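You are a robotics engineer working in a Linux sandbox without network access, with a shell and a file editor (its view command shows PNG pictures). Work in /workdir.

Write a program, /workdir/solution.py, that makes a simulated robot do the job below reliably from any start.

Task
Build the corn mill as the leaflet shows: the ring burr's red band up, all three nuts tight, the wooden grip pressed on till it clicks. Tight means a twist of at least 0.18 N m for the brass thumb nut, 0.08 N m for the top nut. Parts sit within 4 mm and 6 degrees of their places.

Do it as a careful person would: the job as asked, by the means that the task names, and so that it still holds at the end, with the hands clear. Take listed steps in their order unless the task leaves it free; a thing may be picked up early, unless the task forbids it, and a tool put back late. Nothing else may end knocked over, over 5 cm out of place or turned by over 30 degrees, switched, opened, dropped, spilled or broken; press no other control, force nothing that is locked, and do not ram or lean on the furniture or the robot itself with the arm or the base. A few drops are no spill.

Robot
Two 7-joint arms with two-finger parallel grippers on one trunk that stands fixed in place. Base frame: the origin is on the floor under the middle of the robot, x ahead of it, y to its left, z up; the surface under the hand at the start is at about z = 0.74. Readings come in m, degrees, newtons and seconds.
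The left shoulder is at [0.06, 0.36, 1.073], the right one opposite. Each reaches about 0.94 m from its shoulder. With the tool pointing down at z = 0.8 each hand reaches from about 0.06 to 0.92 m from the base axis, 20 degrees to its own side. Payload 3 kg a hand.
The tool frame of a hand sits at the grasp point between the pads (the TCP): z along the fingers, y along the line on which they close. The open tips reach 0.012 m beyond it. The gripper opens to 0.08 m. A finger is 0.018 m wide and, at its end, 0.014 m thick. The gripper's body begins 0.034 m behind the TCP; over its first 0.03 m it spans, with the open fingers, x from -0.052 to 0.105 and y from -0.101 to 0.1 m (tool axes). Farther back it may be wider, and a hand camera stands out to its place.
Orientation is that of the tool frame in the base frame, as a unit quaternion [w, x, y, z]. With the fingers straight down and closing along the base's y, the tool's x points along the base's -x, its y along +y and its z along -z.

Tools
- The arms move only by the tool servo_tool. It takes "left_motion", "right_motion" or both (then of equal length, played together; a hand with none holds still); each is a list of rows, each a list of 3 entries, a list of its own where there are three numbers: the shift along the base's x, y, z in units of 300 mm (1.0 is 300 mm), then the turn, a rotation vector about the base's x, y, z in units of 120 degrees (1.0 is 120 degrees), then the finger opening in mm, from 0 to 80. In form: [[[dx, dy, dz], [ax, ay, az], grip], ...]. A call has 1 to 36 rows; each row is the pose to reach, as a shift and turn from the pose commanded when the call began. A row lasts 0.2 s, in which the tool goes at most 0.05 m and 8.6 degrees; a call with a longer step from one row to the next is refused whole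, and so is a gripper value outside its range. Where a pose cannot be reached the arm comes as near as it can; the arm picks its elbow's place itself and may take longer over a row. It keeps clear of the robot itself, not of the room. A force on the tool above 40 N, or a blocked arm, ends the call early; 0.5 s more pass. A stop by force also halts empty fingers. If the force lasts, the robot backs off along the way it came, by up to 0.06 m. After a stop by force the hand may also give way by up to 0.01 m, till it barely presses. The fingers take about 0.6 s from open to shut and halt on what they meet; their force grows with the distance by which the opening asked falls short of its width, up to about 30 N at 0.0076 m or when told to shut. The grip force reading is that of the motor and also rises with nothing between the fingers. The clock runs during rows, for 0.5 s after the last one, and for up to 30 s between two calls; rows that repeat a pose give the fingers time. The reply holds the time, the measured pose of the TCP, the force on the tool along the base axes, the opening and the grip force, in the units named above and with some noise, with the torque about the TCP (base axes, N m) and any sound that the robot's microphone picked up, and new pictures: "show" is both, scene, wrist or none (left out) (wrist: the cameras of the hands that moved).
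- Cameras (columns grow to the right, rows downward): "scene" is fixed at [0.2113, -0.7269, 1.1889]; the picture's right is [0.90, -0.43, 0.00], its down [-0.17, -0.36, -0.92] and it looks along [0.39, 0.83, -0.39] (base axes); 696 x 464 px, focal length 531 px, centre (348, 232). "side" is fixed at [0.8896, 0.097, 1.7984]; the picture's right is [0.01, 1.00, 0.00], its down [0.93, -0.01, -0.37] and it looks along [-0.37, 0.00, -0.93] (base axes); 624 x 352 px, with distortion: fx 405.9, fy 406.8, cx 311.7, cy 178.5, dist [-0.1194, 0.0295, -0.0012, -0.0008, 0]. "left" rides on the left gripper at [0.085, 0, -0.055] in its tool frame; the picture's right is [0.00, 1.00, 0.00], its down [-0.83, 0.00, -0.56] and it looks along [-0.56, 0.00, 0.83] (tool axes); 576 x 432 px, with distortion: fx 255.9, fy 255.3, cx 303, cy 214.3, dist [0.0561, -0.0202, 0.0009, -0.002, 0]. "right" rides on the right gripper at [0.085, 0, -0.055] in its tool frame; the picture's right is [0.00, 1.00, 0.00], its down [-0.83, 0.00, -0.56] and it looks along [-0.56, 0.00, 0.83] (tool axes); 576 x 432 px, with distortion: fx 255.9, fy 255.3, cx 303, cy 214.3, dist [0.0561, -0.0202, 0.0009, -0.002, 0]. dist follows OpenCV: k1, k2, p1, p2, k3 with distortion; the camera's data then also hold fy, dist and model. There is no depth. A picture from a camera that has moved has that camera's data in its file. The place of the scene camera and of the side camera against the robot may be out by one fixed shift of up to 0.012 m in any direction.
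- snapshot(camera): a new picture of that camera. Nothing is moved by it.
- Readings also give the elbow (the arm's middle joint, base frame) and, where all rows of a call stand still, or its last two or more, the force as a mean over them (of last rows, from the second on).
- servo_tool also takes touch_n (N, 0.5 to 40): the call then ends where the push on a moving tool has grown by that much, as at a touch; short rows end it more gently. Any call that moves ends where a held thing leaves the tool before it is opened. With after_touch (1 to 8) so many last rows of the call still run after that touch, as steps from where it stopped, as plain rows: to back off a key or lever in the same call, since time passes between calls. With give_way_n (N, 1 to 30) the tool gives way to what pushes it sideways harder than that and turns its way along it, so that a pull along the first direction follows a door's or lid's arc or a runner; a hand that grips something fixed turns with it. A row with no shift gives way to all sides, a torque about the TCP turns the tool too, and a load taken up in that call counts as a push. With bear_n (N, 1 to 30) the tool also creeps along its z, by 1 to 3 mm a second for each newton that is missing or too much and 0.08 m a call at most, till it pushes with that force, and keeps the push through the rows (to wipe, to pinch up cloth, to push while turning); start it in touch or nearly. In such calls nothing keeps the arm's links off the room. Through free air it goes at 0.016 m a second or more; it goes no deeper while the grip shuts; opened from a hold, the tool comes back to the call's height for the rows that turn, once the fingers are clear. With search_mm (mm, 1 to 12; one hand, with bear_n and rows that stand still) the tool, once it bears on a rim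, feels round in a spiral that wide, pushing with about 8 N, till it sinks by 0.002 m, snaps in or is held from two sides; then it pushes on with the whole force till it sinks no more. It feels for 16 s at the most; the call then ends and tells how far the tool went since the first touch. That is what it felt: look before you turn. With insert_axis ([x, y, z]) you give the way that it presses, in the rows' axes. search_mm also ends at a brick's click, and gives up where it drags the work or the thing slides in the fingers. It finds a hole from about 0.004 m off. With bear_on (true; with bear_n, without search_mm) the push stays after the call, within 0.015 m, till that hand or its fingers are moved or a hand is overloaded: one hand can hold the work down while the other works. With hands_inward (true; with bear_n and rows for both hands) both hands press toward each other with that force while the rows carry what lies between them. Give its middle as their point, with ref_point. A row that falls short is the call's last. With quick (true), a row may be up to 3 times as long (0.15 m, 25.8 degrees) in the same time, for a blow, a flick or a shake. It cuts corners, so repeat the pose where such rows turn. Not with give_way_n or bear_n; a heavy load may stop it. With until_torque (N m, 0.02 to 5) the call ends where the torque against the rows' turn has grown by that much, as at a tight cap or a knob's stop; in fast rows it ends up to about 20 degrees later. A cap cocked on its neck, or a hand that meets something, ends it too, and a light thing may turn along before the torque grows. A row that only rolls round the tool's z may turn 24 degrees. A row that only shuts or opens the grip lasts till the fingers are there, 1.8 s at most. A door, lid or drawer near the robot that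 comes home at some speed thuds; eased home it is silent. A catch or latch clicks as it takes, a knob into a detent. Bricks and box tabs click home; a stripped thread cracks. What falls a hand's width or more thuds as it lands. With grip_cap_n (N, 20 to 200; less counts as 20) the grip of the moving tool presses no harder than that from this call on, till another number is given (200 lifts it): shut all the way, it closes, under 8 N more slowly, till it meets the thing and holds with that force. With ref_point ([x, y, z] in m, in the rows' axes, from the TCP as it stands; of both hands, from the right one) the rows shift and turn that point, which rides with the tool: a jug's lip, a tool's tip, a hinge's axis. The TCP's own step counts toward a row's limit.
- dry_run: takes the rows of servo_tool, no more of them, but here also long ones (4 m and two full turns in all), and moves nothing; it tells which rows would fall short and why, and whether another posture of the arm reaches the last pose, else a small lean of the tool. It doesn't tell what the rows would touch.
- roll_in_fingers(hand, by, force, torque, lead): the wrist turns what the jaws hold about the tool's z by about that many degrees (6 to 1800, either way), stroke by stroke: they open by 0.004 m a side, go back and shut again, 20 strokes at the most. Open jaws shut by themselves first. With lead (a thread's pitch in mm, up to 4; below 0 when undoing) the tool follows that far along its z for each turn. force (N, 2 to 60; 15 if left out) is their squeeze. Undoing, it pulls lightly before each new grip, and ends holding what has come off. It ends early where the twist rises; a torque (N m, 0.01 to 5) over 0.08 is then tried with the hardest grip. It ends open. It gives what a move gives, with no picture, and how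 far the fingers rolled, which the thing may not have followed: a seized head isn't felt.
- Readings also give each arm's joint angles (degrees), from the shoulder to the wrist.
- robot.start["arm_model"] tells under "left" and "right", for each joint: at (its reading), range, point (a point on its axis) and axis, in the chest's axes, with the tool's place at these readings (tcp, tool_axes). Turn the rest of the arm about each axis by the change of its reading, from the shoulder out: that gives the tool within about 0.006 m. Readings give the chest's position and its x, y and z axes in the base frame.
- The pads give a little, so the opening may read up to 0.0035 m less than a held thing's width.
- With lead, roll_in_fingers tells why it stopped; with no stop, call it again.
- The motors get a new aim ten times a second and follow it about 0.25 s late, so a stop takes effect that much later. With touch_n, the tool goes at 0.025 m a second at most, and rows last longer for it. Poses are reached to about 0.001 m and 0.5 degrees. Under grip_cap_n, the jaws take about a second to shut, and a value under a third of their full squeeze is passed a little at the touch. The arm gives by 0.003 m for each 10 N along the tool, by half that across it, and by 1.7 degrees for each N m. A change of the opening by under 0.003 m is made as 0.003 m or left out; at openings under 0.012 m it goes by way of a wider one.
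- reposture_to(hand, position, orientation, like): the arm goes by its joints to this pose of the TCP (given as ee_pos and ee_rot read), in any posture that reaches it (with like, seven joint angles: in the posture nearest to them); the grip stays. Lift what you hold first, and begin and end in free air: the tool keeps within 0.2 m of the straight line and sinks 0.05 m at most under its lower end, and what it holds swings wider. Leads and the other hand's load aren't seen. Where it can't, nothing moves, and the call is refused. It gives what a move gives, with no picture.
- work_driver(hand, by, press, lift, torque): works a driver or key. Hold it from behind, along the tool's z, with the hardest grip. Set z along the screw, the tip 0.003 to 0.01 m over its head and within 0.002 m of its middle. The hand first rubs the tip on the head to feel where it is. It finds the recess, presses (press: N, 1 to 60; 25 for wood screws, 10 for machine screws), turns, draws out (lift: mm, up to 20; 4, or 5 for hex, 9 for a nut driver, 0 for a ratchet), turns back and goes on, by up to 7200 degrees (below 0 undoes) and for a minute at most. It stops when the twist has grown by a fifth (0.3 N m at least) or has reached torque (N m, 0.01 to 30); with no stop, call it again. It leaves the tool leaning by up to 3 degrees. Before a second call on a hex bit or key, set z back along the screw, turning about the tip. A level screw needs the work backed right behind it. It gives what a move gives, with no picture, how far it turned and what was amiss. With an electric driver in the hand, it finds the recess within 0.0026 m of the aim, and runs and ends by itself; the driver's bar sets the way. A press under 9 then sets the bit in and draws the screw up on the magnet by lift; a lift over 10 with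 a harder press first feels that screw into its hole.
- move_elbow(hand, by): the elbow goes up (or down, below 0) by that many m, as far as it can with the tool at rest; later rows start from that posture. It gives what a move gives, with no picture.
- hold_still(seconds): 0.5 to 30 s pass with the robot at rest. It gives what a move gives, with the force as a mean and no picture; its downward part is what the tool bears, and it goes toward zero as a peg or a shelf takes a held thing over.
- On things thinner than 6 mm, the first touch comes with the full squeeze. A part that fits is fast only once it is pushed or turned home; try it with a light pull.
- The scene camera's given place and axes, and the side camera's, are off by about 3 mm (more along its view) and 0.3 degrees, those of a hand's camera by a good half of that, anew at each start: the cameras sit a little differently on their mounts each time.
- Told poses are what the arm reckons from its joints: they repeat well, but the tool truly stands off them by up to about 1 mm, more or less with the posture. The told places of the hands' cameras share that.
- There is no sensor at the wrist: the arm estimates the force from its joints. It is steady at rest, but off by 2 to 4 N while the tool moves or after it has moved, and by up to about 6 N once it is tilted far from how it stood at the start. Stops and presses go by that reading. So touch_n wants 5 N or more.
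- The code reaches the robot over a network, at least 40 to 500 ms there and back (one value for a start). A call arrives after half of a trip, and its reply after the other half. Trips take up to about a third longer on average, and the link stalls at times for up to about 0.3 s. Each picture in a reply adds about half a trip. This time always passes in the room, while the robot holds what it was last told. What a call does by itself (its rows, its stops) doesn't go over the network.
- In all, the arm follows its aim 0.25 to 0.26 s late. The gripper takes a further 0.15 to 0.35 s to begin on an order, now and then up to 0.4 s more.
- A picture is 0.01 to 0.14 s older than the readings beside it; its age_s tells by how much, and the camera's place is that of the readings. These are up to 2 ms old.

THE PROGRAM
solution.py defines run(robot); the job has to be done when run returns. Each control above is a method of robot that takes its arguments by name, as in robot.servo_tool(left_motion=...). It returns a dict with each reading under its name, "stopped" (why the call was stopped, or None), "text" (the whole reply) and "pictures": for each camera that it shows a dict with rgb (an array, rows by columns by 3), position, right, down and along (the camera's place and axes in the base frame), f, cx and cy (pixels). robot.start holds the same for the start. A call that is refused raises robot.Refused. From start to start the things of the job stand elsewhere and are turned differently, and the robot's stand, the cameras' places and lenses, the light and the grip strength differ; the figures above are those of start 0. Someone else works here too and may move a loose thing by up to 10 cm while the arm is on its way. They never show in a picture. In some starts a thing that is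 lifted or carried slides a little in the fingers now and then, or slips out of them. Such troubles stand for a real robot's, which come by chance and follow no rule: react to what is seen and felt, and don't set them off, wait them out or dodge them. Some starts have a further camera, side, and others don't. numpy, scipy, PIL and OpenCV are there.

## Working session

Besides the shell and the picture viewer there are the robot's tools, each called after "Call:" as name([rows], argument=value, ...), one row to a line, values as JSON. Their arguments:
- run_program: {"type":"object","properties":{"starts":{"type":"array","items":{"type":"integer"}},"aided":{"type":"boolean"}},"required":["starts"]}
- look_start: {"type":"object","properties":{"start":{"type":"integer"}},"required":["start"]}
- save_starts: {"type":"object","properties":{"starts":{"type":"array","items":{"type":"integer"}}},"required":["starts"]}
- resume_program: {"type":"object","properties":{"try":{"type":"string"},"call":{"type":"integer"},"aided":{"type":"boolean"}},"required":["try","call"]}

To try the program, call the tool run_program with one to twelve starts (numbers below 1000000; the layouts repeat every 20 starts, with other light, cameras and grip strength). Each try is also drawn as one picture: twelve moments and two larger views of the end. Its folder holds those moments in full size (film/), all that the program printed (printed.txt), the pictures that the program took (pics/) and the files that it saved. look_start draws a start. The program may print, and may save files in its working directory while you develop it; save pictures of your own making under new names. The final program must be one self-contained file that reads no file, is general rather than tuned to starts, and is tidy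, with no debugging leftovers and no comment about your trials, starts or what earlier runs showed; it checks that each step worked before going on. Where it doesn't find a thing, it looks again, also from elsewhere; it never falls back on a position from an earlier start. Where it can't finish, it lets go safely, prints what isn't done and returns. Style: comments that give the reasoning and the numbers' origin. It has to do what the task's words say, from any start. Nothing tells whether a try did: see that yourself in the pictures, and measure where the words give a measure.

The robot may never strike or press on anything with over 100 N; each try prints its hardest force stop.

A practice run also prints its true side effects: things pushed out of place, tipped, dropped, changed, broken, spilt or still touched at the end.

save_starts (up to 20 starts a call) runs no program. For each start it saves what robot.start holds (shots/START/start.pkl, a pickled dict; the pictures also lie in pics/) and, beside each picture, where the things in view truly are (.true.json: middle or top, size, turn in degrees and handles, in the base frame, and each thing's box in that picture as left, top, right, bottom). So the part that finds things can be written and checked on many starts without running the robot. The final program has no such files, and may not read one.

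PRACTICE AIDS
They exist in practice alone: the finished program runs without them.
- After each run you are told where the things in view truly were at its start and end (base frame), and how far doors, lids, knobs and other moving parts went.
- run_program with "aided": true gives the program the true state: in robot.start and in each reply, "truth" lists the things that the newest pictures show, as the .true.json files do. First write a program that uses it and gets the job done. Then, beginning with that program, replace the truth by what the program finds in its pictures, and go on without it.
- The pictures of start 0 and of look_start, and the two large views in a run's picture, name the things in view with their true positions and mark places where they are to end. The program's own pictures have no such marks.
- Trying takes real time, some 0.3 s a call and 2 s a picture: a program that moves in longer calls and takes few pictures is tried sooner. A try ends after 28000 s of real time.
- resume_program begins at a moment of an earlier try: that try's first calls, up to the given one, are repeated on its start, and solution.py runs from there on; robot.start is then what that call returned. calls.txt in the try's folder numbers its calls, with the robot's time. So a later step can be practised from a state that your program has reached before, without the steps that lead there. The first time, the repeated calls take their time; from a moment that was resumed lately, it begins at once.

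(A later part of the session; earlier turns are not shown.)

```bash
cd /workdir && cat src/c_arms.py src/e_fit.py
```

```text
# ---------------------------------------------------------------- the arms

TOUCH = 6  # N; the force reading is off by up to 4 N while the arm moves


class Trouble(Exception):
    """A step didn't work; the message says how."""


class Slip(Trouble):
    """The held part has left the fingers."""


class Kinematics:
    """One arm's geometry, from the axes that the robot tells. Joint angles are in radians; all works on batches."""

    def __init__(self, model, chest):
        self.at = np.radians(model["at"])
        self.low, self.high = np.radians(model["range"]).T
        self.points = np.array(model["point"]) + chest
        self.axes = unit(np.array(model["axis"], float))
        self.cross = np.array([np.cross(np.eye(3), axis) for axis in self.axes])
        self.tool = moved(np.eye(4), np.array(model["tcp"]) + chest)
        self.tool[:3, :3] = Rotation.from_matrix(np.array(model["tool_axes"]).T).as_matrix()

    def chain(self, joints):
        """The tool's pose, and each joint's point and axis."""
        angle = (np.atleast_2d(joints) - self.at)[..., None, None]
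        steps = np.tile(np.eye(4), angle.shape[:2] + (1, 1))
        steps[..., :3, :3] += np.sin(angle) * self.cross + (1 - np.cos(angle)) * (self.cross @ self.cross)
        steps[..., :3, 3] = self.points - (steps[..., :3, :3] @ self.points[..., None])[..., 0]
        for joint in range(1, 7):
            steps[:, joint] = steps[:, joint - 1] @ steps[:, joint]
        points = (steps[..., :3, :3] @ self.points[..., None])[..., 0] + steps[..., :3, 3]
        return steps[:, 6] @ self.tool, points, (steps[..., :3, :3] @ self.axes[..., None])[..., 0]

    def jacobian(self, joints):
        """The tool's pose and how it follows the joints; a radian of turn weighs like 0.3 m."""
        tool, points, axes = self.chain(joints)
        return tool, np.concatenate([np.cross(axes, tool[:, None, :3, 3] - points), 0.3 * axes], 2).transpose(0, 2, 1)

    def solve(self, poses, seeds, rounds=25, relax=0.0):
        """Damped least squares. With relax, the spare freedom takes the joints off their limits."""
        joints = np.array(seeds, float)
        middle, half = (self.high + self.low) / 2, (self.high - self.low) / 2
        for count in range(rounds):
            tool, jacobian = self.jacobian(joints)
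            twist = Rotation.from_matrix(poses[:, :3, :3] @ tool[:, :3, :3].transpose(0, 2, 1)).as_rotvec()
            error = np.c_[poses[:, :3, 3] - tool[:, :3, 3], 0.3 * twist]
            wish = -((joints - middle) / half) ** 7 * relax * (count < rounds - 6)
            rest = error[..., None] - jacobian @ wish[..., None]
            back = jacobian.transpose(0, 2, 1)
            change = wish + (back @ np.linalg.solve(jacobian @ back + 1e-4 * np.eye(6), rest))[..., 0]
            change /= np.maximum(1, np.abs(change).max(1) / 0.35)[:, None]
            joints = np.clip(joints + change, self.low, self.high)
        return joints, np.linalg.norm(error, axis=1) < 1 * MM

    def strain(self, joints):
        """How awkward postures are: near a joint's limit, a singularity or the arm's own links. About 0 is easy."""
        joints = np.atleast_2d(joints)
        room = np.degrees(np.minimum(joints - self.low, self.high - joints))
        tool, jacobian = self.jacobian(joints)
        weakest = np.linalg.svd(jacobian, compute_uv=False)[:, -1]
        return ((np.maximum(0, 1 - room / 22) ** 2).sum(1) * 6 + np.maximum(0, 1 - weakest / 0.09) ** 2 * 8
                + 0.35 * joints[:, 2] ** 2 + 0.2 * joints[:, 4] ** 2)

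    def postures(self, poses):
        """The easiest posture for each pose and its strain (infinite where there is none)."""
        poses = np.array(poses)
        away = poses[:, :3, 3] - self.points[0]
        bearing = np.arctan2(away[:, 1], away[:, 0]) * np.sign(self.axes[0, 2])
        # The search starts with the elbow up or swung to either side, and the last joint wound either way.
        seeds = np.radians([[swing, 15, -swing, 130, 0, 45, roll] for swing in (0, -55, 55) for roll in (-140, 40)])
        seeds = (seeds[:, None] + bearing[:, None] * np.eye(7)[0]).reshape(-1, 7)
        joints, reached = self.solve(np.tile(poses, (6, 1, 1)), np.clip(seeds, self.low, self.high), 45, 0.5)
        strain = np.where(reached, self.strain(joints), np.inf).reshape(6, -1)
        best, index = strain.argmin(0), np.arange(len(poses))
        return joints.reshape(6, -1, 7)[best, index], strain[best, index]

    def links(self, joints):
        """Centres of the balls that wrap the arm from its shoulder to its wrist."""
        points = self.chain(joints)[1]
        share = np.linspace(0, 1, 6)[:, None]
        return np.concatenate([points[:, None, a] + share * (points[:, None, b] - points[:, None, a])
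                               for a, b in ((1, 2), (3, 4))], 1)


class Arm:
    """One arm with its hand. All moves are worked out from the measured pose."""

    def __init__(self, robot, side, readings):
        self.robot, self.side, self.readings = robot, side, readings
        self.kinematics = Kinematics(robot.start["arm_model"][side], np.array(robot.start["chest position"]))
        self.grip = 80.0  # the opening asked for, mm
        self.held = None  # the part in the fingers
        self.clicked = False  # the microphone picked up a snap

    def reading(self, name):
        return np.array(self.readings[f"{self.side}_{name}"], float)

    @property
    def pose(self):
        pose = moved(np.eye(4), self.reading("ee_pos"))
        pose[:3, :3] = Rotation.from_quat(np.roll(self.reading("ee_rot"), -1)).as_matrix()
        return pose

    @property
    def joints(self):
        return np.radians(self.reading("joint angles"))

    @property
    def opening(self):
        return float(self.reading("gripper_width")) / MM

    @property
    def push(self):
        """The upward force on the tool, in N. Its zero drifts by a few N from posture to posture."""
        return self.reading("contact_force")[2]

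    def call(self, control, **arguments):
        reply = getattr(self.robot, control)(**arguments)
        self.readings.update(reply)
        self.clicked |= bool(re.search("heard.*(snap|click)", reply["text"]))
        if self.held and (self.opening < 1.5 or "left the tool" in (reply["stopped"] or "")):
            part, self.held = self.held, None
            part.lose()
            raise Slip(f"the {part.name} slipped out of the fingers")
        return reply

    def servo(self, rows, **options):
        """Rows of (shift in m, rotation vector in degrees). Tells whether a stop that the options ask for came."""
        motion = [[list(offset / 0.3), list(twist / 120), float(self.grip)] for offset, twist in rows]
        try:
            stopped = self.call("servo_tool", **{f"{self.side}_motion": motion}, **options)["stopped"]
        except self.robot.Refused as refusal:
            raise Trouble(f"the {self.side} arm can't move so") from refusal
        if stopped and not options:
            raise Trouble(f"the {self.side} arm was stopped: {stopped}")
        return bool(stopped)

    def move(self, target, step=20.0, **options):
        """Goes straight to a pose, by `step` mm a row (0.2 s)."""
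        offset, twist = target[:3, 3] - self.pose[:3, 3], rotation_between(self.pose, target)
        count = max(1, math.ceil(max(np.linalg.norm(offset) / MM / step, np.linalg.norm(twist) / min(8, step))))
        for done in range(0, count, 36):
            shares = np.arange(1, min(36, count - done) + 1) / count
            if self.servo([(offset * share, twist * share) for share in shares], **options):
                return True
        return False

    def put(self, pose, step=20.0, **options):
        """Moves so that the held part gets to a pose."""
        return self.move(pose @ inverse(self.held.offset), step, **options)

    def advance(self, target, step=4.0):
        """Moves till it meets something, and tells the mm that are left. A first stop may be the reading's drift."""
        if self.move(target, step, touch_n=TOUCH) and gap(self.pose, target) > 3 * MM:
            self.move(moved(self.pose, 1.5 * MM * unit(self.pose[:3, 3] - target[:3, 3])))
            self.move(target, step, touch_n=TOUCH)
        return gap(self.pose, target) / MM

    def lower(self, goal, searches=2):
        """Lowers the held part to a pose. Where it lands on a rim, the hand feels round for the hole."""
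        part, free = self.held, self.push
        for left in range(searches, -1, -1):
            self.advance(goal @ inverse(part.offset), 3)
            if part.pose[2, 3] - goal[2, 3] < 3.5 * MM:
                return True
            if left:
                self.stay(3, bear_n=9, search_mm=4, insert_axis=[0, 0, -1])
                self.unload(free)
                goal = moved(part.pose, UP * min(0, goal[2, 3] - part.pose[2, 3]))
        return False

    def roll(self, degrees, step=24.0, sink=0.0, **options):
        """Turns the downward tool clockwise as seen from above, going down by `sink` mm meanwhile."""
        count = math.ceil(abs(degrees) / step)
        shares, axis = np.arange(1, count + 1) / count, self.pose[:3, 2]
        return self.servo([(axis * sink * MM * share, axis * degrees * share) for share in shares], **options)

    def stay(self, rows=1, **options):
        return self.servo([(np.zeros(3), np.zeros(3))] * rows, **options)

        self.grip = min(80.0, opening)
        self.stay(2)

    def let_go(self, opening, base=None):
        """Opens the fingers; the part stays on the table, or on another thing."""
        self.held.ride_on(base)
        self.held = None
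        self.set_grip(opening)

    def unload(self, free):
        """Rises till the push is back at what it read in free air. The arm gives by 0.3 mm for each N."""
        for _ in range(8):
            if self.push < free + 3.5:
                break
            self.servo([(UP * min(0.3 * (self.push - free), 5) * MM, np.zeros(3))])

    def reposture(self, joints):
        pose = self.kinematics.chain(joints)[0][0]
        orientation = np.roll(Rotation.from_matrix(pose[:3, :3]).as_quat(), 1)
        stopped = self.call("reposture_to", hand=self.side, position=list(pose[:3, 3]), orientation=list(orientation),
                            like=list(np.degrees(joints)))["stopped"]
        if stopped:
            raise Trouble(f"the {self.side} arm was stopped on its way: {stopped}")


# ---------------------------------------------------------------- pictures, and shapes fitted to their edges

class Picture:
    """A camera's picture. `covers` lists (shape, pose) of what may stand between the camera and a thing."""

    def __init__(self, shot, pose, covers=()):
        self.rgb = shot["rgb"].astype(np.float32)
        self.pose, self.eye, self.covers = pose, pose[:3, 3], list(covers)
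        # The told centre counts from the frame's corner, the arrays from the middle of the first pixel.
        self.lens = np.array([[shot["f"], 0, shot["cx"] - 0.5], [0, shot.get("fy", shot["f"]), shot["cy"] - 0.5],
                              [0, 0, 1]])
        self.distortion = np.array(shot.get("dist", np.zeros(5)), float)
        self.size = np.array(self.rgb.shape[1::-1])
        self.spread = {}

    def project(self, points):
        local = (points - self.eye) @ self.pose[:3, :3]
        depth = np.maximum(local[..., 2], 1e-3)
        x, y = local[..., 0] / depth, local[..., 1] / depth
        k1, k2, p1, p2, k3 = self.distortion
        r2 = np.minimum(x * x + y * y, 3)  # far outside the picture the lens model would fold back
        scale = 1 + r2 * (k1 + r2 * (k2 + r2 * k3))
        bent = np.stack([x * scale + 2 * p1 * x * y + p2 * (r2 + 2 * x * x),
                         y * scale + 2 * p2 * x * y + p1 * (r2 + 2 * y * y)], -1)
        return bent * np.diag(self.lens)[:2] + self.lens[:2, 2]

    def on_plane(self, pixels, height):
        """Where the pixels' rays meet a level plane."""
        flat = cv2.undistortPoints(np.array(pixels, float).reshape(-1, 1, 2), self.lens, self.distortion)[:, 0]
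        rays = np.c_[flat, np.ones(len(flat))] @ self.pose[:3, :3].T
        return self.eye + rays * (height - self.eye[2]) / np.minimum(rays[:, 2:], -1e-3)

    def pixel_size(self, point):
        return np.linalg.norm(point - self.eye) / self.lens[0, 0]

    def shows(self, points, covers=()):
        """Which points lie in the frame with nothing in front of them."""
        pixels = self.project(points)
        seen = ((pixels > 4) & (pixels < self.size - 5)).all(1) & ((points - self.eye) @ self.pose[:3, 2] > 0.02)
        for shape, pose in [*self.covers, *covers]:
            back = inverse(pose)
            seen[seen] = ~shape.hides(apply(back, points[seen]), apply(back, self.eye), 1 * MM)
        return seen

    @staticmethod
    def sample(image, pixels):
        flat = pixels.reshape(-1, pixels.shape[-2], 2).astype(np.float32)
        found = cv2.remap(image, flat, None, cv2.INTER_LINEAR, borderMode=cv2.BORDER_REPLICATE)
        return found.reshape(pixels.shape[:-1] + image.shape[2:])

    def painted(self, placed):
        """The pixels that some (shape, pose) cover, each of their solids taken as convex."""
        mask = np.zeros(self.rgb.shape[:2], np.uint8)
        for shape, pose in placed:
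            for points in shape.hulls:
                points = apply(pose, points)
                points = points[(points - self.eye) @ self.pose[:3, 2] > 0.01]
                if len(points):
                    cv2.fillConvexPoly(mask, cv2.convexHull(np.rint(self.project(points)).astype(np.int32)), 1)
        return cv2.dilate(mask, np.ones((5, 5), np.uint8)) > 0

    @cached_property
    def ground(self):
        """For each pixel the point of the table's plane behind it."""
        pixels = np.indices(self.size).T
        return self.on_plane(pixels, TABLE).reshape(self.rgb.shape)

    @cached_property
    def tints(self):
        """log(red / green) and log(blue / green) of each pixel: its colour without its brightness."""
        logs = np.log(cv2.GaussianBlur(self.rgb, (0, 0), 1) + 8)
        return logs[..., ::2] - logs[..., 1:2]

    @cached_property
    def slopes(self):
        """The change of colour per pixel, to the right and downward, as a share of the brightness thereabouts."""
        smooth = cv2.GaussianBlur(self.rgb, (0, 0), 0.6)
        level = cv2.GaussianBlur(self.rgb.mean(2), (0, 0), 5)[..., None] + 40
        return [cv2.Scharr(smooth, -1, *way, scale=1 / 32) / level for way in ((1, 0), (0, 1))]

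    def contrast(self, pixels, normals):
        """How strongly an edge with that normal shows at the pixels; an edge that runs otherwise counts for nothing."""
        right, down = (self.sample(slope, pixels) for slope in self.slopes)
        across = np.linalg.norm(right * normals[..., :1] + down * normals[..., 1:], axis=-1)
        along = np.linalg.norm(right * normals[..., 1:] - down * normals[..., :1], axis=-1)
        return across, across > 2 * along

    @cached_property
    def ridges(self):
        """The sharp edges, thinned to lines, with strengths up to 255, sorted into eight maps by their direction."""
        right, down = self.slopes
        angle = 0.5 * np.arctan2(2 * (right * down).sum(2), (right * right - down * down).sum(2))
        size = np.sqrt((right * right + down * down).sum(2))
        grid, normal = np.indices(size.shape)[::-1].transpose(1, 2, 0), np.stack([np.cos(angle), np.sin(angle)], -1)
        crest = size >= np.maximum(self.sample(size, grid + normal), self.sample(size, grid - normal))
        strength = np.where(crest, clarity(size), 0)
        off = np.abs(wrap(np.degrees(angle) - 22.5 * np.arange(8)[:, None, None], 180))
        return (255 * strength * np.clip((33 - off) / 15, 0, 1)).astype(np.uint8)

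    def nearness(self, radius):
        """`ridges`, spread so that an edge still counts half at `radius` pixels from it."""
        if radius not in self.spread:
            kernel = cv2.getStructuringElement(cv2.MORPH_ELLIPSE, (2 * radius + 1,) * 2)
            maps = [cv2.GaussianBlur(cv2.dilate(ridge, kernel), (0, 0), 0.6 * radius) for ridge in self.ridges]
            self.spread[radius] = np.array(maps)
        return self.spread[radius]


def clarity(contrast):
    """0 for the slopes of grain and soft shadows, toward 1 for the edges of things."""
    return contrast ** 2 / (contrast ** 2 + 0.04 ** 2)


class Outline:
    """The edges of a shape that a picture should show while the shape is near the given pose."""

    def __init__(self, picture, shape, pose, covers=(), spacing=3.0):
        self.picture = picture
        step = 0.7 * spacing * picture.pixel_size(apply(pose, shape.middle))
        eye = apply(inverse(pose), picture.eye)
        edges = shape.edges(eye, step)
        # Edges that point away from the camera are thinned out, so that each pixel of an edge counts alike.
        ends = picture.project(apply(pose, np.stack([edges[:, :3], edges[:, :3] + step * edges[:, 3:]])))
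        lengths = np.minimum(np.linalg.norm(ends[1] - ends[0], axis=1) / spacing, 1)
        edges = edges[np.diff(np.floor(np.cumsum(lengths)), prepend=0) > 0]
        edges = edges[picture.shows(apply(pose, edges[:, :3]), covers)]
        self.edges = edges[~shape.hides(edges[:, :3], eye, -0.1 * MM)]

    def __len__(self):
        return len(self.edges)

    def draw(self, pose):
        """The edges' pixels and normals in the picture."""
        pixels = self.picture.project(apply(pose, self.edges[:, :3]))
        ahead = self.picture.project(apply(pose, self.edges[:, :3] + 0.1 * MM * self.edges[:, 3:]))
        return pixels, unit(ahead - pixels)[:, ::-1] * [1, -1]

    def find(self, pose, reach):
        """For each point the offset (pixels) along its normal to the likeliest edge, and how clear that edge is."""
        pixels, normals = self.draw(pose)
        steps = np.arange(-reach - 0.5, reach + 0.6, 0.5)
        across, straight = self.picture.contrast(pixels[:, None] + steps[:, None] * normals[:, None], normals[:, None])
        before, here, after = across[:, :-2], across[:, 1:-1], across[:, 2:]
        clear = clarity(here) * ((here >= before) & (here > after) & straight[:, 1:-1])
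        best = np.arange(len(pixels)), (clear * np.exp(-(steps[1:-1] / reach) ** 2)).argmax(1)
        bend = np.minimum(before[best] - 2 * here[best] + after[best], -1e-9)
        return steps[1:-1][best[1]] + np.clip(0.25 * (before[best] - after[best]) / bend, -0.25, 0.25), clear[best]


def nudged(pose, change, frame):
    """The pose, shifted (mm) and turned (degrees) by six numbers along and about the axes of a frame."""
    step = shift(*change[:3])
    step[:3, :3] = Rotation.from_rotvec(change[3:], degrees=True).as_matrix()
    return frame @ step @ inverse(frame) @ pose


@dataclass
class Fit:
    pose: np.ndarray
    support: float  # the share of the expected edges that the pictures do show
    points: int  # how many edge points were expected


def support_of(found):
    return found.support


def fit(shape, pose, pictures, spread, covers=(), frame=None, prior=None, reaches=(4, 3, 2, 1.5, 1.5)):
    """Moves a shape till its edges lie on those in the pictures.

    `spread` tells how far (mm, degrees) it may well be from `prior` along and about each axis of `frame`, 0 for not
    at all. Both are the first pose unless they are given.
    """
    prior = pose if prior is None else prior
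    frame = prior if frame is None else frame
    spread = np.array(spread, float)
    free = np.flatnonzero(spread)
    offset = inverse(frame) @ pose @ inverse(prior) @ frame
    change = np.r_[offset[:3, 3] / MM, Rotation.from_matrix(offset[:3, :3]).as_rotvec(degrees=True)]
    for count, reach in enumerate(reaches):
        if count % 3 == 0:
            outlines = [o for o in (Outline(picture, shape, pose, covers) for picture in pictures) if len(o)]
            if not outlines:
                return Fit(pose, 0.0, 0)
        slopes = []
        for outline in outlines:
            pixels, normals = outline.draw(pose)
            tried = [outline.draw(nudged(prior, change + 0.05 * np.eye(6)[axis], frame))[0] for axis in free]
            slopes.append((((np.array(tried) - pixels) / 0.05) * normals).sum(2).T)
        slopes = np.vstack(slopes)
        offsets, clear = np.hstack([outline.find(pose, reach) for outline in outlines])
        step = np.zeros(len(free))
        for width in (reach, reach / 2, reach / 3):
            # Neighbouring points err alike, so each weighs as if it were good to 2 pixels only.
            weights = clear / (1 + ((offsets - slopes @ step) / width) ** 2) ** 2 / 2 ** 2
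            step = np.linalg.solve((slopes.T * weights) @ slopes + np.diag(spread[free] ** -2),
                                   (slopes.T * weights) @ offsets - change[free] / spread[free] ** 2)
        change[free] += step
        pose = nudged(prior, change, frame)
    return Fit(pose, float(np.mean(clear * np.exp(-((offsets - slopes @ step) / 1.2) ** 2))), len(clear))


def scan(shape, pose, pictures, reach, step, yaws=(0,), covers=(), axes=np.eye(3)[:2], pivot=None):
    """Tries a shape all over a grid (mm, along two axes) and at several yaws. Gives the pose that meets most edges."""
    pivot = apply(pose, shape.middle) if pivot is None else pivot
    steps = np.arange(-round(reach / step), round(reach / step) + 1) * step * MM
    offsets = np.stack(np.meshgrid(steps, steps), -1).reshape(-1, 2) @ axes
    offsets = offsets[np.linalg.norm(offsets, axis=1) < (reach + step / 2) * MM]
    scores, drawn_at = [], None
    for yaw in yaws:
        turned = spun(pose, yaw, pivot)
        if drawn_at is None or abs(yaw - drawn_at) > 20:
            outlines = [o for o in (Outline(picture, shape, turned, covers, 5) for picture in pictures) if len(o)]
            drawn_at = yaw
        total = np.zeros(len(offsets))
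        for outline in outlines:
            picture, middle = outline.picture, apply(turned, shape.middle)
            maps = picture.nearness(max(1, round(0.6 * step * MM / picture.pixel_size(middle))))
            pixels, normals = outline.draw(turned)
            way = np.rint(np.arctan2(normals[:, 1], normals[:, 0]) / (np.pi / 8)).astype(int) % 8
            points = apply(turned, outline.edges[:, :3])
            slopes = np.stack([picture.project(points + MM * axis) - pixels for axis in np.eye(3)]) / MM
            places = pixels + (offsets @ slopes.reshape(3, -1)).reshape(len(offsets), -1, 2)
            places = np.clip(places + 0.5, 0, picture.size - 1).astype(int)
            total += maps[way, places[..., 1], places[..., 0]].sum(1)
        scores.append(total / (10 + sum(map(len, outlines))))
    yaw, offset = np.unravel_index(np.argmax(scores), np.shape(scores))
    return moved(spun(pose, yaws[yaw], pivot), offsets[offset])
```

```bash
cd /workdir && cat src/d_planner.py
```

```text
# ---------------------------------------------------------------- what stands where, and ways among it

@dataclass(eq=False)
class Thing:
    name: str
    shape: Shape
    tint: tuple = None  # see Picture.tints
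    symmetry: int = 0  # after how many degrees about its axis it is as before; 0 if it is round
    holds: tuple = ()  # how the hand can take it
    slides: tuple = ()  # how the hand can slide it over the table, where it can't take it
    base: object = None  # the thing or the arm that it rides on; None on the table
    offset: np.ndarray = None  # its pose in the axes of that

    def __post_init__(self):
        self.lost = self.offset is None  # it has to be looked for
        self.stand = self.base  # what it is put back on; None for the table

    @property
    def pose(self):
        if self.base is None:
            return self.offset
        return None if self.base.pose is None else self.base.pose @ self.offset

    @pose.setter
    def pose(self, pose):
        self.offset = pose if self.base is None else inverse(self.base.pose) @ pose

    @property
    def root(self):
        """The lowest thing of the stack that it is in."""
        return self.base.root if isinstance(self.base, Thing) else self

    @property
    def turns(self):
        """The turns about its axis that make no difference to it."""
        return [turn("z", yaw) for yaw in range(0, 360, self.symmetry or 15)]

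    def ride_on(self, base):
        pose, self.base = self.pose, base
        self.pose = pose

    def lose(self):
        """It has to be sought on the table, under where it was."""
        self.offset, self.base, self.lost = on_table(*self.pose[:2, 3], yaw_of(self.pose)), None, True


@dataclass
class Option:
    """A way that an arm can go."""
    cost: float
    arm: Arm
    number: int  # which of the ways that were offered
    way: list  # the tool's poses
    joints: np.ndarray  # the posture at its start
    sweep: list  # (shape, pose) of the hand and its load along it
    blockers: list  # what has to be moved first


FAR = 40 * MM  # clearances beyond this are all the same
LINK_RADIUS = 75 * MM


def apart(shape, pose, other, other_pose):
    """Distance between two shapes, up to FAR."""
    relative = inverse(other_pose) @ pose
    middle = apply(relative, shape.middle)
    if np.linalg.norm(middle - np.clip(middle, other.low, other.high)) > shape.radius + FAR:
        return FAR
    return min(other.nearest(apply(relative, shape.outline), FAR),
               shape.nearest(apply(inverse(relative), other.outline), FAR))


class Planner:
    """Clearances in the room, and travel by ways that keep them."""

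    def __init__(self, arms, things, mill):
        self.arms, self.things, self.mill = arms, things, mill

    def standing(self, ignore=()):
        ignore = [*ignore, *(arm.held for arm in self.arms)]
        return [t for t in self.things if t.pose is not None and t not in ignore and t.root not in ignore]

    def room(self, shape, pose, ignore=()):
        """Distance of a shape from the nearest thing."""
        return min([FAR] + [apart(shape, pose, t.shape, t.pose) for t in self.standing(ignore)])

    @staticmethod
    def height(shape, pose):
        return (shape.outline @ pose[2, :3]).min() + pose[2, 3] - TABLE

    def link_room(self, arm, joints):
        """Distance of the arm's links from the table and the things, and of its hand from its own column."""
        balls = arm.kinematics.links(joints)[0]
        nearest = [t.shape.nearest(apply(inverse(t.pose), balls), LINK_RADIUS + FAR) for t in self.standing()]
        column = np.linspace(balls[0] - [0, 0, 0.33], balls[0], 6)
        own = hand_shape(80).nearest(apply(inverse(arm.kinematics.chain(joints)[0][0]), column), LINK_RADIUS + FAR)
        return min(nearest + [own, balls[:, 2].min() - TABLE]) - LINK_RADIUS

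    def other_arm_room(self, arm, joints):
        """Distance from the other arm; each hand counts as two balls of 0.13 m."""
        def balls(which, angles):
            hand = apply(which.kinematics.chain(angles)[0][0], np.array([[0.01, 0, -0.06], [0, 0, -0.16]]))
            return np.vstack([which.kinematics.links(angles)[0], hand]), np.r_[np.full(12, LINK_RADIUS), 0.13, 0.13]
        other = next(a for a in self.arms if a is not arm)
        (mine, my_radii), (its, its_radii) = balls(arm, joints), balls(other, other.joints)
        return (np.linalg.norm(mine[:, None] - its, axis=2) - my_radii[:, None] - its_radii).min()

    def travel_room(self, arm, joints):
        """The least clearance of the whole arm with its load."""
        tool = arm.kinematics.chain(joints)[0][0]
        shapes = [(hand_shape(round(arm.opening)), tool)]
        shapes += [(arm.held.shape, tool @ arm.held.offset)] if arm.held else []
        return min([self.link_room(arm, joints), self.other_arm_room(arm, joints)]
                   + [min(self.room(*placed), self.height(*placed)) for placed in shapes])

    def passable(self, arm, start, end, end_rooms):
        """Can the joints turn evenly from one posture to another?

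        25 mm of room are asked, except near ends that have less themselves.
        """
        count = 3 + int(np.abs(end - start).max() / math.radians(4))
        path = np.linspace(start, end, count)
        places = arm.kinematics.chain(path)[0][:, :3, 3]
        for index in sorted(range(1, count - 1), key=lambda i: -(i & -i)):  # coarse steps first
            asked = min(0.7 * room + 0.08 * np.linalg.norm(places[index] - at)
                        for room, at in zip(end_rooms, places[[0, -1]]))
            if self.travel_room(arm, path[index]) < min(asked, 25 * MM):
                return False
        return True

    def hops(self, arm, start, end):
        """The robot turns its joints evenly only if the tool stays near the straight line, so long ways are halved."""
        places = arm.kinematics.chain(np.linspace(start, end, 9))[0][:, :3, 3]
        bulge = np.linalg.norm(places - np.linspace(places[0], places[-1], 9), axis=1).max()
        sink = min(places[0, 2], places[-1, 2]) - places[:, 2].min()
        if bulge < 0.12 and sink < 0.03 and np.abs(end - start).max() < math.radians(200):
            return [end]
        return self.hops(arm, start, (start + end) / 2) + self.hops(arm, (start + end) / 2, end)

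    @staticmethod
    def ladder(arm, joints):
        """Postures with the tool higher and higher over its place, or as near to that as the arm gets."""
        kinematics = arm.kinematics
        pose, rungs = kinematics.chain(joints)[0][0], [joints]
        for rise in np.arange(0.05, max(0.06, TABLE + 0.45 - pose[2, 3]), 0.06):
            joints = kinematics.solve(moved(pose, UP * rise)[None], joints[None], 10)[0][0]
            rungs.append(np.clip(joints, kinematics.low + 0.08, kinematics.high - 0.08))
        return rungs

    def route(self, arm, goal):
        """The shortest free way to a posture, by the ladders over both ends and their middle, or with the arm drawn in.

        Only the links on what is so far the shortest way get checked.
        """
        start = arm.joints
        ladders = [self.ladder(arm, joints) for joints in (start, goal, (start + goal) / 2)]
        drawn_in = [np.r_[ladder[0][0], np.radians([-10, 0, 120, 0, 70]), ladder[0][6]] for ladder in ladders]
        nodes = np.array([start, goal] + [rung for ladder in ladders for rung in ladder[1:]] + drawn_in)
        rooms = np.array([self.travel_room(arm, joints) for joints in nodes])
        usable = (rooms > np.clip(0.7 * rooms[:2].min(), 0, 25 * MM)) | (np.arange(len(nodes)) < 2)
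        nodes, rooms = nodes[usable], rooms[usable]
        lengths = np.abs(nodes[:, None] - nodes).max(2) + 0.7  # each hop also takes time to start and stop
        checked = set()
        while True:
            total, previous = dijkstra(lengths, indices=1, return_predecessors=True)
            if np.isinf(total[0]):
                return None
            path = [0]
            while path[-1] != 1:
                path.append(previous[path[-1]])
            for a, b in zip(path, path[1:]):
                if (a, b) not in checked and not self.passable(arm, nodes[a], nodes[b], rooms[[a, b]]):
                    lengths[a, b] = lengths[b, a] = np.inf
                    break
                checked.add((a, b))
            else:
                return [hop for a, b in zip(path, path[1:]) for hop in self.hops(arm, nodes[a], nodes[b])]

    def hop(self, arm, joints, splits=2):
        """The robot refuses a few hops that look fine from here; those are tried in halves."""
        try:
            arm.reposture(joints)
        except arm.robot.Refused as refusal:
            if not splits:
                raise Trouble(f"the {arm.side} arm can't go there") from refusal
            self.hop(arm, (arm.joints + joints) / 2, splits - 1)
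            self.hop(arm, joints, splits - 1)

    def travel(self, arm, goal):
        route = self.route(arm, goal)
        if route is None:
            raise Trouble(f"no free way for the {arm.side} arm")
        for joints in route:
            self.hop(arm, joints)

    def park(self, arm):
        """Takes an arm out to its own side, where the other one never needs to go."""
        sign = 1 if arm.side == "left" else -1
        pose = moved(hand_down(45 * sign), [0.30, 0.70 * sign, 1.15])
        if gap(arm.pose, pose) > 0.02:
            self.travel(arm, arm.kinematics.postures([pose])[0][0])

    def start(self, option):
        """Takes an arm to the start of its way, and the other one out of it."""
        for other in self.arms:
            if other is not option.arm:
                self.park(other)
        self.travel(option.arm, option.joints)

    def postures_along(self, arm, ways):
        """For each way of tool poses: the posture at its first pose, and the highest strain along it."""
        kinematics = arm.kinematics
        results = []
        # Near the shoulder a posture may serve one end of a way only, so it is sought from both ends.
        for poses in (ways, ways[:, ::-1]):
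            joints, strain = kinematics.postures(poses[:, 0])
            ends = [joints]
            for step in range(1, poses.shape[1]):
                joints, reached = kinematics.solve(poses[:, step], ends[-1], 12)
                smooth = reached & (np.abs(joints - ends[-1]).max(1) < math.radians(40))
                strain = np.where(smooth, np.maximum(strain, kinematics.strain(joints)), np.inf)
                ends.append(joints)
            results.append((ends[0 if poses is ways else -1], strain))
        (forward, forward_strain), (backward, backward_strain) = results
        return (np.where((backward_strain < forward_strain)[:, None], backward, forward),
                np.minimum(forward_strain, backward_strain))

    def rate(self, way, opening, load=None, ignore=(), movable=()):
        """A way's cost, sweep and blockers. Room costs nothing from 12 mm on; under 1.5 mm the way is blocked."""
        hand = hand_shape(round(opening))
        if self.height(hand, way[-1]) < 1 * MM:
            return np.inf, [], []
        poses = [between(start, end, share) for start, end in pairwise(way[::-1])
                 for share in np.linspace(0, 1, 2 + int(gap(start, end) / (25 * MM)))]
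        hands = [(hand, pose) for pose in poses]
        sweep = hands + ([(load[0], pose @ load[1]) for pose in poses] if load else [])
        fitting = load and (way[-1] @ load[1])[2, 3] > TABLE + 3 * MM  # then the load is meant to touch the mill
        least, blockers = FAR, []
        for thing in sorted(self.standing(ignore), key=lambda thing: thing.root in movable):
            room, pose = FAR, thing.pose
            for placed in hands if fitting and thing.root is self.mill else sweep:
                room = min(room, apart(*placed, thing.shape, pose))
                if room < 1.5 * MM:
                    break
            if thing.root in movable and room < 4 * MM:  # it may have been seen from afar only
                blockers.append(thing.root)
            elif room < 1.5 * MM:
                return np.inf, [], []
            else:
                least = min(least, room)
        return 8 * max(0.0, 1 - least / (12 * MM)) ** 2 + 15 * len(blockers), sweep, blockers

    def options(self, arms, ways, opening, load=None, ignore=(), movable=()):
        """The ways (lists of tool poses) that an arm can go, the cheapest first. A load is (shape, pose in hand)."""
        rated = [self.rate(way, opening, load, ignore, movable) for way in ways]
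        free, found = [number for number, (cost, *_) in enumerate(rated) if cost < np.inf], []
        for arm in arms if free else ():
            for number, joints, strain in zip(free, *self.postures_along(arm, np.array(ways)[free])):
                cost, sweep, blockers = rated[number]
                if strain < np.inf and self.link_room(arm, joints) > 0:
                    cost += strain + 0.1 * np.abs(joints - arm.joints).max()
                    found.append(Option(cost, arm, number, ways[number], joints, sweep, blockers))
        return sorted(found, key=lambda option: option.cost)
```

```bash
cd /workdir && cat src/f_eyes.py
```

```text
# ---------------------------------------------------------------- finding things

CELL = 5 * MM  # the maps of the table are made of such cells
CELLS = np.stack(np.meshgrid(np.arange(0, 1.3, CELL), np.arange(-1, 1, CELL), TABLE, indexing="ij"), -1)[:, :, 0]
FOUND = 0.3  # the support from which a fit counts; right fits get 0.45 to 0.85
SEATED = 0.4  # a part that sits askew on its seat still gets about 0.3
SURE = 0.55  # no wrong fit gets this much


def map_table(pictures):
    """Two maps: where some picture shows the commonest colour before the robot, and where any looks at all."""
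    bare, viewed = np.zeros((2, *CELLS.shape[:2]), bool)
    for picture in pictures:
        pixels = picture.project(CELLS)
        seen = ((pixels > 0) & (pixels < picture.size - 1)).all(2)
        seen &= picture.sample(np.float32(picture.painted(picture.covers)), pixels) == 0
        tints = picture.sample(picture.tints, pixels)
        usual = np.median(tints[seen & (np.abs(CELLS[..., :2] - [0.55, 0]) < [0.2, 0.5]).all(2)], 0)
        bare |= seen & (np.linalg.norm(tints - usual, axis=2) < 0.11)
        viewed |= seen
    return bare, viewed


def find_table(bare, viewed):
    """The low and high corner of the work top, which stands square to the robot: the best run of bare strips."""
    corners = np.array([[0.4, -0.45], [0.7, 0.45]])
    for axis in (1, 0):
        band = (CELLS[..., 1 - axis] > corners[0, 1 - axis]) & (CELLS[..., 1 - axis] < corners[1, 1 - axis])
        share = (bare & band).sum(1 - axis) / np.maximum((viewed & band).sum(1 - axis), 1)
        balance = np.r_[0, np.cumsum(share - 0.3)]
        end = np.argmax(balance - np.minimum.accumulate(balance))
        corners[:, axis] = CELLS[0, 0, axis] + CELL * np.array([np.argmin(balance[:end]), end - 1])
    return corners


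def find_leaflet(bare, table):
    """Roughly where the leaflet stands: a patch of its size that is never seen bare, with bare table before it."""
    around = np.stack(np.meshgrid(*[np.arange(-60, 61) * CELL] * 2, 0, indexing="ij"), -1)[:, :, 0]
    allowed = (CELLS[..., 0] < table[1, 0] - 0.12) & ((CELLS[..., :2] > table[0]) & (CELLS[..., :2] < table[1])).all(2)
    matches = []
    for yaw in range(-135, -44, 3):  # it faces the robot, to be read
        x, y, _ = np.moveaxis(apply(turn("z", -yaw), around) / MM, -1, 0)
        under, near = (abs(x) < 210) & (y > 0) & (y < 120), (abs(x) < 250) & (y > -40) & (y < 80)
        score = cv2.filter2D(np.float32(bare), -1, np.float32(np.where(under, -1, near))) * allowed
        matches.append((score.max(), yaw, tuple(CELLS.reshape(-1, 3)[score.argmax(), :2])))
    _, yaw, place = max(matches)
    return on_table(*place, yaw)


def likeness(tints, tint):
    """How like a tint others are, from 0 to 1. Glare and shade change a colour's depth far more than its hue."""
    depth = math.hypot(*tint)
    deeper, aside = np.moveaxis((tints - tint) @ np.array([[tint[0], -tint[1]], [tint[1], tint[0]]]) / depth, -1, 0)
    return np.exp(-0.5 * ((deeper / (0.13 + 0.3 * depth)) ** 2 + (aside / (0.1 + 0.08 * depth)) ** 2))


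class Eyes:
    """The hands' cameras, and the places of the things as they show them."""

    def __init__(self, robot, arms, things):
        self.things = things
        self.table = None  # the low and high corner of the work top
        self.mounts = {}  # each camera's pose in its tool's axes
        for arm in arms:
            shot = robot.start["pictures"][arm.side]
            told = moved(np.eye(4), shot["position"])
            told[:3, :3] = Rotation.from_matrix(np.array([shot["right"], shot["down"], shot["along"]]).T).as_matrix()
            self.mounts[arm] = inverse(arm.pose) @ told

    def calibrate(self, arm, shots):
        """A camera sits some mm off its told place. Its pictures of its own finger tips tell by how much."""
        pictures, pads = [Picture(shot, self.mounts[arm]) for shot in shots], pad_edges(arm.opening)
        sight = unit(pads.middle - pictures[0].eye)
        starts = [scan(pads, moved(np.eye(4), depth * MM * sight), pictures, 6, 0.5, axes=across(sight))
                  for depth in np.arange(-6, 6.1, 1.5)]
        found = max((fit(pads, start, pictures, (4, 4, 4, 0, 0, 0), prior=np.eye(4), reaches=(2, 1.5, 1.5))
                     for start in starts), key=support_of)
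        self.mounts[arm] = inverse(found.pose) @ self.mounts[arm]

    @staticmethod
    def shoot(arm):
        """A picture is up to 0.14 s older than its readings, so the arm first has to be at rest."""
        arm.call("hold_still", seconds=0.5)
        return arm.call("snapshot", camera=arm.side)["pictures"][arm.side]

    def develop(self, arm, shot, pose):
        return Picture(shot, pose @ self.mounts[arm], [(finger_shape(round(arm.opening)), pose)])

    def look(self, arm):
        shot = self.shoot(arm)
        return self.develop(arm, shot, arm.pose)

    def known(self, but=None):
        """(shape, pose) of the things whose places are known."""
        return [(t.shape, t.pose) for t in self.things if t is not but and not t.root.lost]

    def covers(self, thing, pose):
        """The other things that are near enough to hide a part of this one."""
        return [(shape, at) for shape, at in self.known(thing)
                if gap(at, pose) < shape.radius + thing.shape.radius + 0.15]

    @staticmethod
    def colour_match(thing, pose, pictures, covers):
        """How well the best third of a thing has its colour; glare may wash out the rest."""
        if thing.tint is None:
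            return 1.0
        inside = apply(pose, thing.shape.inside)
        seen = [(picture, inside[picture.shows(inside, covers)]) for picture in pictures]
        tints = [picture.sample(picture.tints, picture.project(points)) for picture, points in seen if len(points)]
        return np.percentile(likeness(np.vstack(tints), thing.tint), 70) if tints else 0.0

    def measure(self, thing, pose, pictures, reach, yaws=(0,)):
        """Fits a thing that stands on the table within `reach` mm of a pose."""
        shape, covers = thing.shape, self.covers(thing, pose)
        probes = apply(pose, shape.inside[::1 + len(shape.inside) // 30])
        views = [picture.shows(probes, covers).mean() / picture.pixel_size(probes.mean(0)) for picture in pictures]
        pictures = [pictures[index] for index in np.argsort(views)[::-1][:3] if views[index] > 0.3 * max(views)]
        ends = (0, 180) if np.ptp(yaws) > 180 else (0,)  # the crank's two ends look much alike from afar
        while pictures:
            pose = scan(shape, pose, pictures[:2], reach, reach / 6, yaws, covers)
            if reach / 6 * MM < 2 * pictures[0].pixel_size(probes.mean(0)):  # from 2 pixels off, the fit takes over
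                break
            reach, yaws = reach / 3, np.linspace(-1, 1, 5) * np.ptp(yaws) / len(yaws) if len(yaws) > 1 else (0,)
        middle = apply(pose, shape.middle)
        fits = [fit(shape, spun(pose, yaw, middle), pictures, (5, 5, 0, 0, 0, 5 if thing.symmetry else 0), covers,
                    frame=moved(np.eye(4), middle)) for yaw in ends]
        found = max(fits, key=support_of)
        found.support *= math.sqrt(0.1 + 0.9 * self.colour_match(thing, found.pose, pictures, covers))
        return found

    def spots(self, thing, pictures):
        """Where the pictures show the thing's colour together with sharp edges, the likeliest places first."""
        found = []
        for picture in pictures:
            on_top = ((picture.ground[..., :2] > self.table[0]) & (picture.ground[..., :2] < self.table[1])).all(2)
            mask = cv2.erode(np.uint8(on_top), np.ones((7, 7))) * ~picture.painted(self.known() + picture.covers)
            size = thing.shape.radius / (picture.eye[2] - TABLE) * picture.lens[0, 0]
            colour, edges = (cv2.GaussianBlur(cv2.resize(image * mask, None, fx=0.25, fy=0.25,
                                                         interpolation=cv2.INTER_AREA), (0, 0), 0.4 * size / 4)
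                             for image in (likeness(picture.tints, thing.tint), picture.ridges.max(0) / 255))
            weight = (colour + 0.1) * np.sqrt(edges * size)
            peaks = np.argwhere((weight == ndimage.maximum_filter(weight, size / 4 + 2)) & (weight > 0.15))
            if len(peaks):
                places = picture.on_plane(peaks[:, ::-1] * 4 + 1.5, TABLE + thing.shape.middle[2])
                found += zip(weight[tuple(peaks.T)], places)
        kept = []
        for _, place in sorted(found, key=lambda spot: -spot[0]):
            if all(np.linalg.norm(place - other) > 0.4 * thing.shape.radius + 5 * MM for other in kept):
                kept.append(place)
        return kept

    def settle(self, thing, pose):
        """Takes a pose for a lost thing's, unless another thing stands there."""
        if all(apart(thing.shape, pose, shape, at) > -1 * MM and gap(pose, at) > 12 * MM for shape, at in self.known()):
            thing.pose, thing.lost = pose, False

    def search(self, wanted, pictures):
        """Seeks lost things on the table. A sure match is taken at once; doubtful ones compete at the end."""
        matches = []
        for thing in wanted:
            shape = thing.shape
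            yaws = np.arange(0, thing.symmetry, 7.5) if thing.symmetry else (0,)
            for place in self.spots(thing, pictures)[:6]:
                pose = moved(np.eye(4), place - shape.middle)
                found = self.measure(thing, pose, pictures, 0.4 * shape.radius / MM + 6, yaws)
                if found.support > FOUND and found.points > 12:
                    matches.append((found, thing))
                    if found.support > SURE:
                        self.settle(thing, found.pose)
                if not thing.lost:
                    break
        for found, thing in sorted(matches, key=lambda match: -match[0].support):
            if thing.lost:
                self.settle(thing, found.pose)

    def confirm(self, thing, picture):
        """Measures a thing on the table anew. If it isn't where it was, the rest of the picture is searched."""
        yaws = np.degrees(np.linspace(-4, 4, 5) * MM / thing.shape.radius) if thing.symmetry else (0,)
        found = self.measure(thing, thing.pose, [picture], 9, yaws)
        if found.support < SURE:  # a long thing that was shifted along its length still half fits its old place
            found = max(found, self.measure(thing, thing.pose, [picture], 36, 3 * np.array(yaws)), key=support_of)
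        thing.lost = found.support < FOUND
        if thing.lost:
            self.search([thing], [picture])
        else:
            thing.pose = found.pose

    def review(self, picture, but):
        """Confirms the other things that stand on the table near the camera and in plain view."""
        for thing in self.things:
            if thing is not but and thing.tint and thing.base is None and not thing.lost:
                points, covers = apply(thing.pose, thing.shape.inside), self.covers(thing, thing.pose)
                if gap(thing.pose, picture.pose) < 0.3 and picture.shows(points, covers).mean() > 0.8:
                    self.confirm(thing, picture)

    def refit(self, thing, picture, spread, start=None, **options):
        """Fits a thing near its pose (see `fit`)."""
        pose = thing.pose
        return fit(thing.shape, pose if start is None else start, [picture], spread, self.covers(thing, pose),
                   **{"prior": pose, **options})

    def measure_mill(self, body, picture):
        """The body's height is left a little free, to take up what the arm's own reckoning is out by."""
        self.confirm(body, picture)
        if body.lost:
            raise Trouble("the mill isn't where it was")
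        level = on_table(*body.pose[:2, 3], yaw_of(body.pose))
        body.pose = self.refit(body, picture, (3, 3, 0.7, 0, 0, 2), body.pose, prior=level, reaches=(2, 1.5)).pose

    def measure_pin(self, pin, picture):
        """Leans the spindle or a post about its foot, till its top is where the picture shows it, if it does.

        The spindle does lean, by up to 3 mm. And what is measured right beside the fingers is hardly put out by the
        camera's errors.
        """
        pose = pin.pose
        shifted = scan(pin.shape, pose, [picture], 3.5, 0.7, covers=self.covers(pin, pose))
        x, y, _ = np.degrees((inverse(pose) @ shifted)[:3, 3] / (0.85 * pin.shape.high[2]))
        found = self.refit(pin, picture, (0.3, 0.3, 0, 1, 1, 0), pose @ turn("x", -y) @ turn("y", x),
                           reaches=(2, 1.5, 1.5))
        shows = found.support > FOUND and found.points > 12
        if shows:
            pin.pose = found.pose
        return shows

    def measure_load(self, part, picture):
        """How the held part sits in the fingers. It can slide along the pads and swing about the line between them."""
        pose, tool = part.pose, part.base.pose
        middle = apply(pose, part.shape.middle)
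        start = scan(part.shape, pose, [picture], 6, 0.75, axes=across(unit(middle - picture.eye)))
        found = self.refit(part, picture, (3, 0.7, 3, 1, 3, 1 if part.symmetry else 0), start, frame=tool)
        if np.linalg.norm(apply(found.pose, part.shape.middle) - middle) < 2 * MM:
            # It hasn't slid. Then its depth is known better from where it stood than from its size in the picture.
            found = self.refit(part, picture, (0.5, 0.5, 0.5, 0.5, 2, 0.5 if part.symmetry else 0), found.pose,
                               frame=tool, reaches=(2, 1.5))
        if found.support < FOUND:
            raise Trouble(f"the {part.name} doesn't show in the fingers as it should")
        part.pose = found.pose

    def measure_rise(self, part, picture, way):
        """Fits a part at each 4 mm of the way (a vector) that it may be short of its seat, and gives the best fit."""
        shares = np.linspace(0, 1, 2 + int(np.linalg.norm(way) / (4 * MM)))
        spread = (1, 1, 2, 1.5, 1.5, 1 if part.symmetry else 0) if way[2] > np.hypot(*way[:2]) else (1, 2, 1, 1, 1, 1)
        fits = [self.refit(part, picture, spread, start, prior=start, reaches=(3, 2, 1.5))
                for start in (moved(part.pose, share * way) for share in shares)]
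        return max(fits, key=lambda found: found.support * min(found.points, 25))

    def measure_crank(self, crank, picture):
        """The crank may point any way about the spindle, and droops by some degrees."""
        pose = crank.pose
        start = scan(crank.shape, pose, [picture], 1.5, 1.5, np.arange(-180, 180, 2), self.covers(crank, pose),
                     pivot=pose[:3, 3])
        found = self.refit(crank, picture, (0.7, 0.7, 0.5, 1, 2, 3), start, prior=start)
        if found.support < FOUND:
            raise Trouble("the crank doesn't show on the spindle")
        crank.pose = found.pose
```

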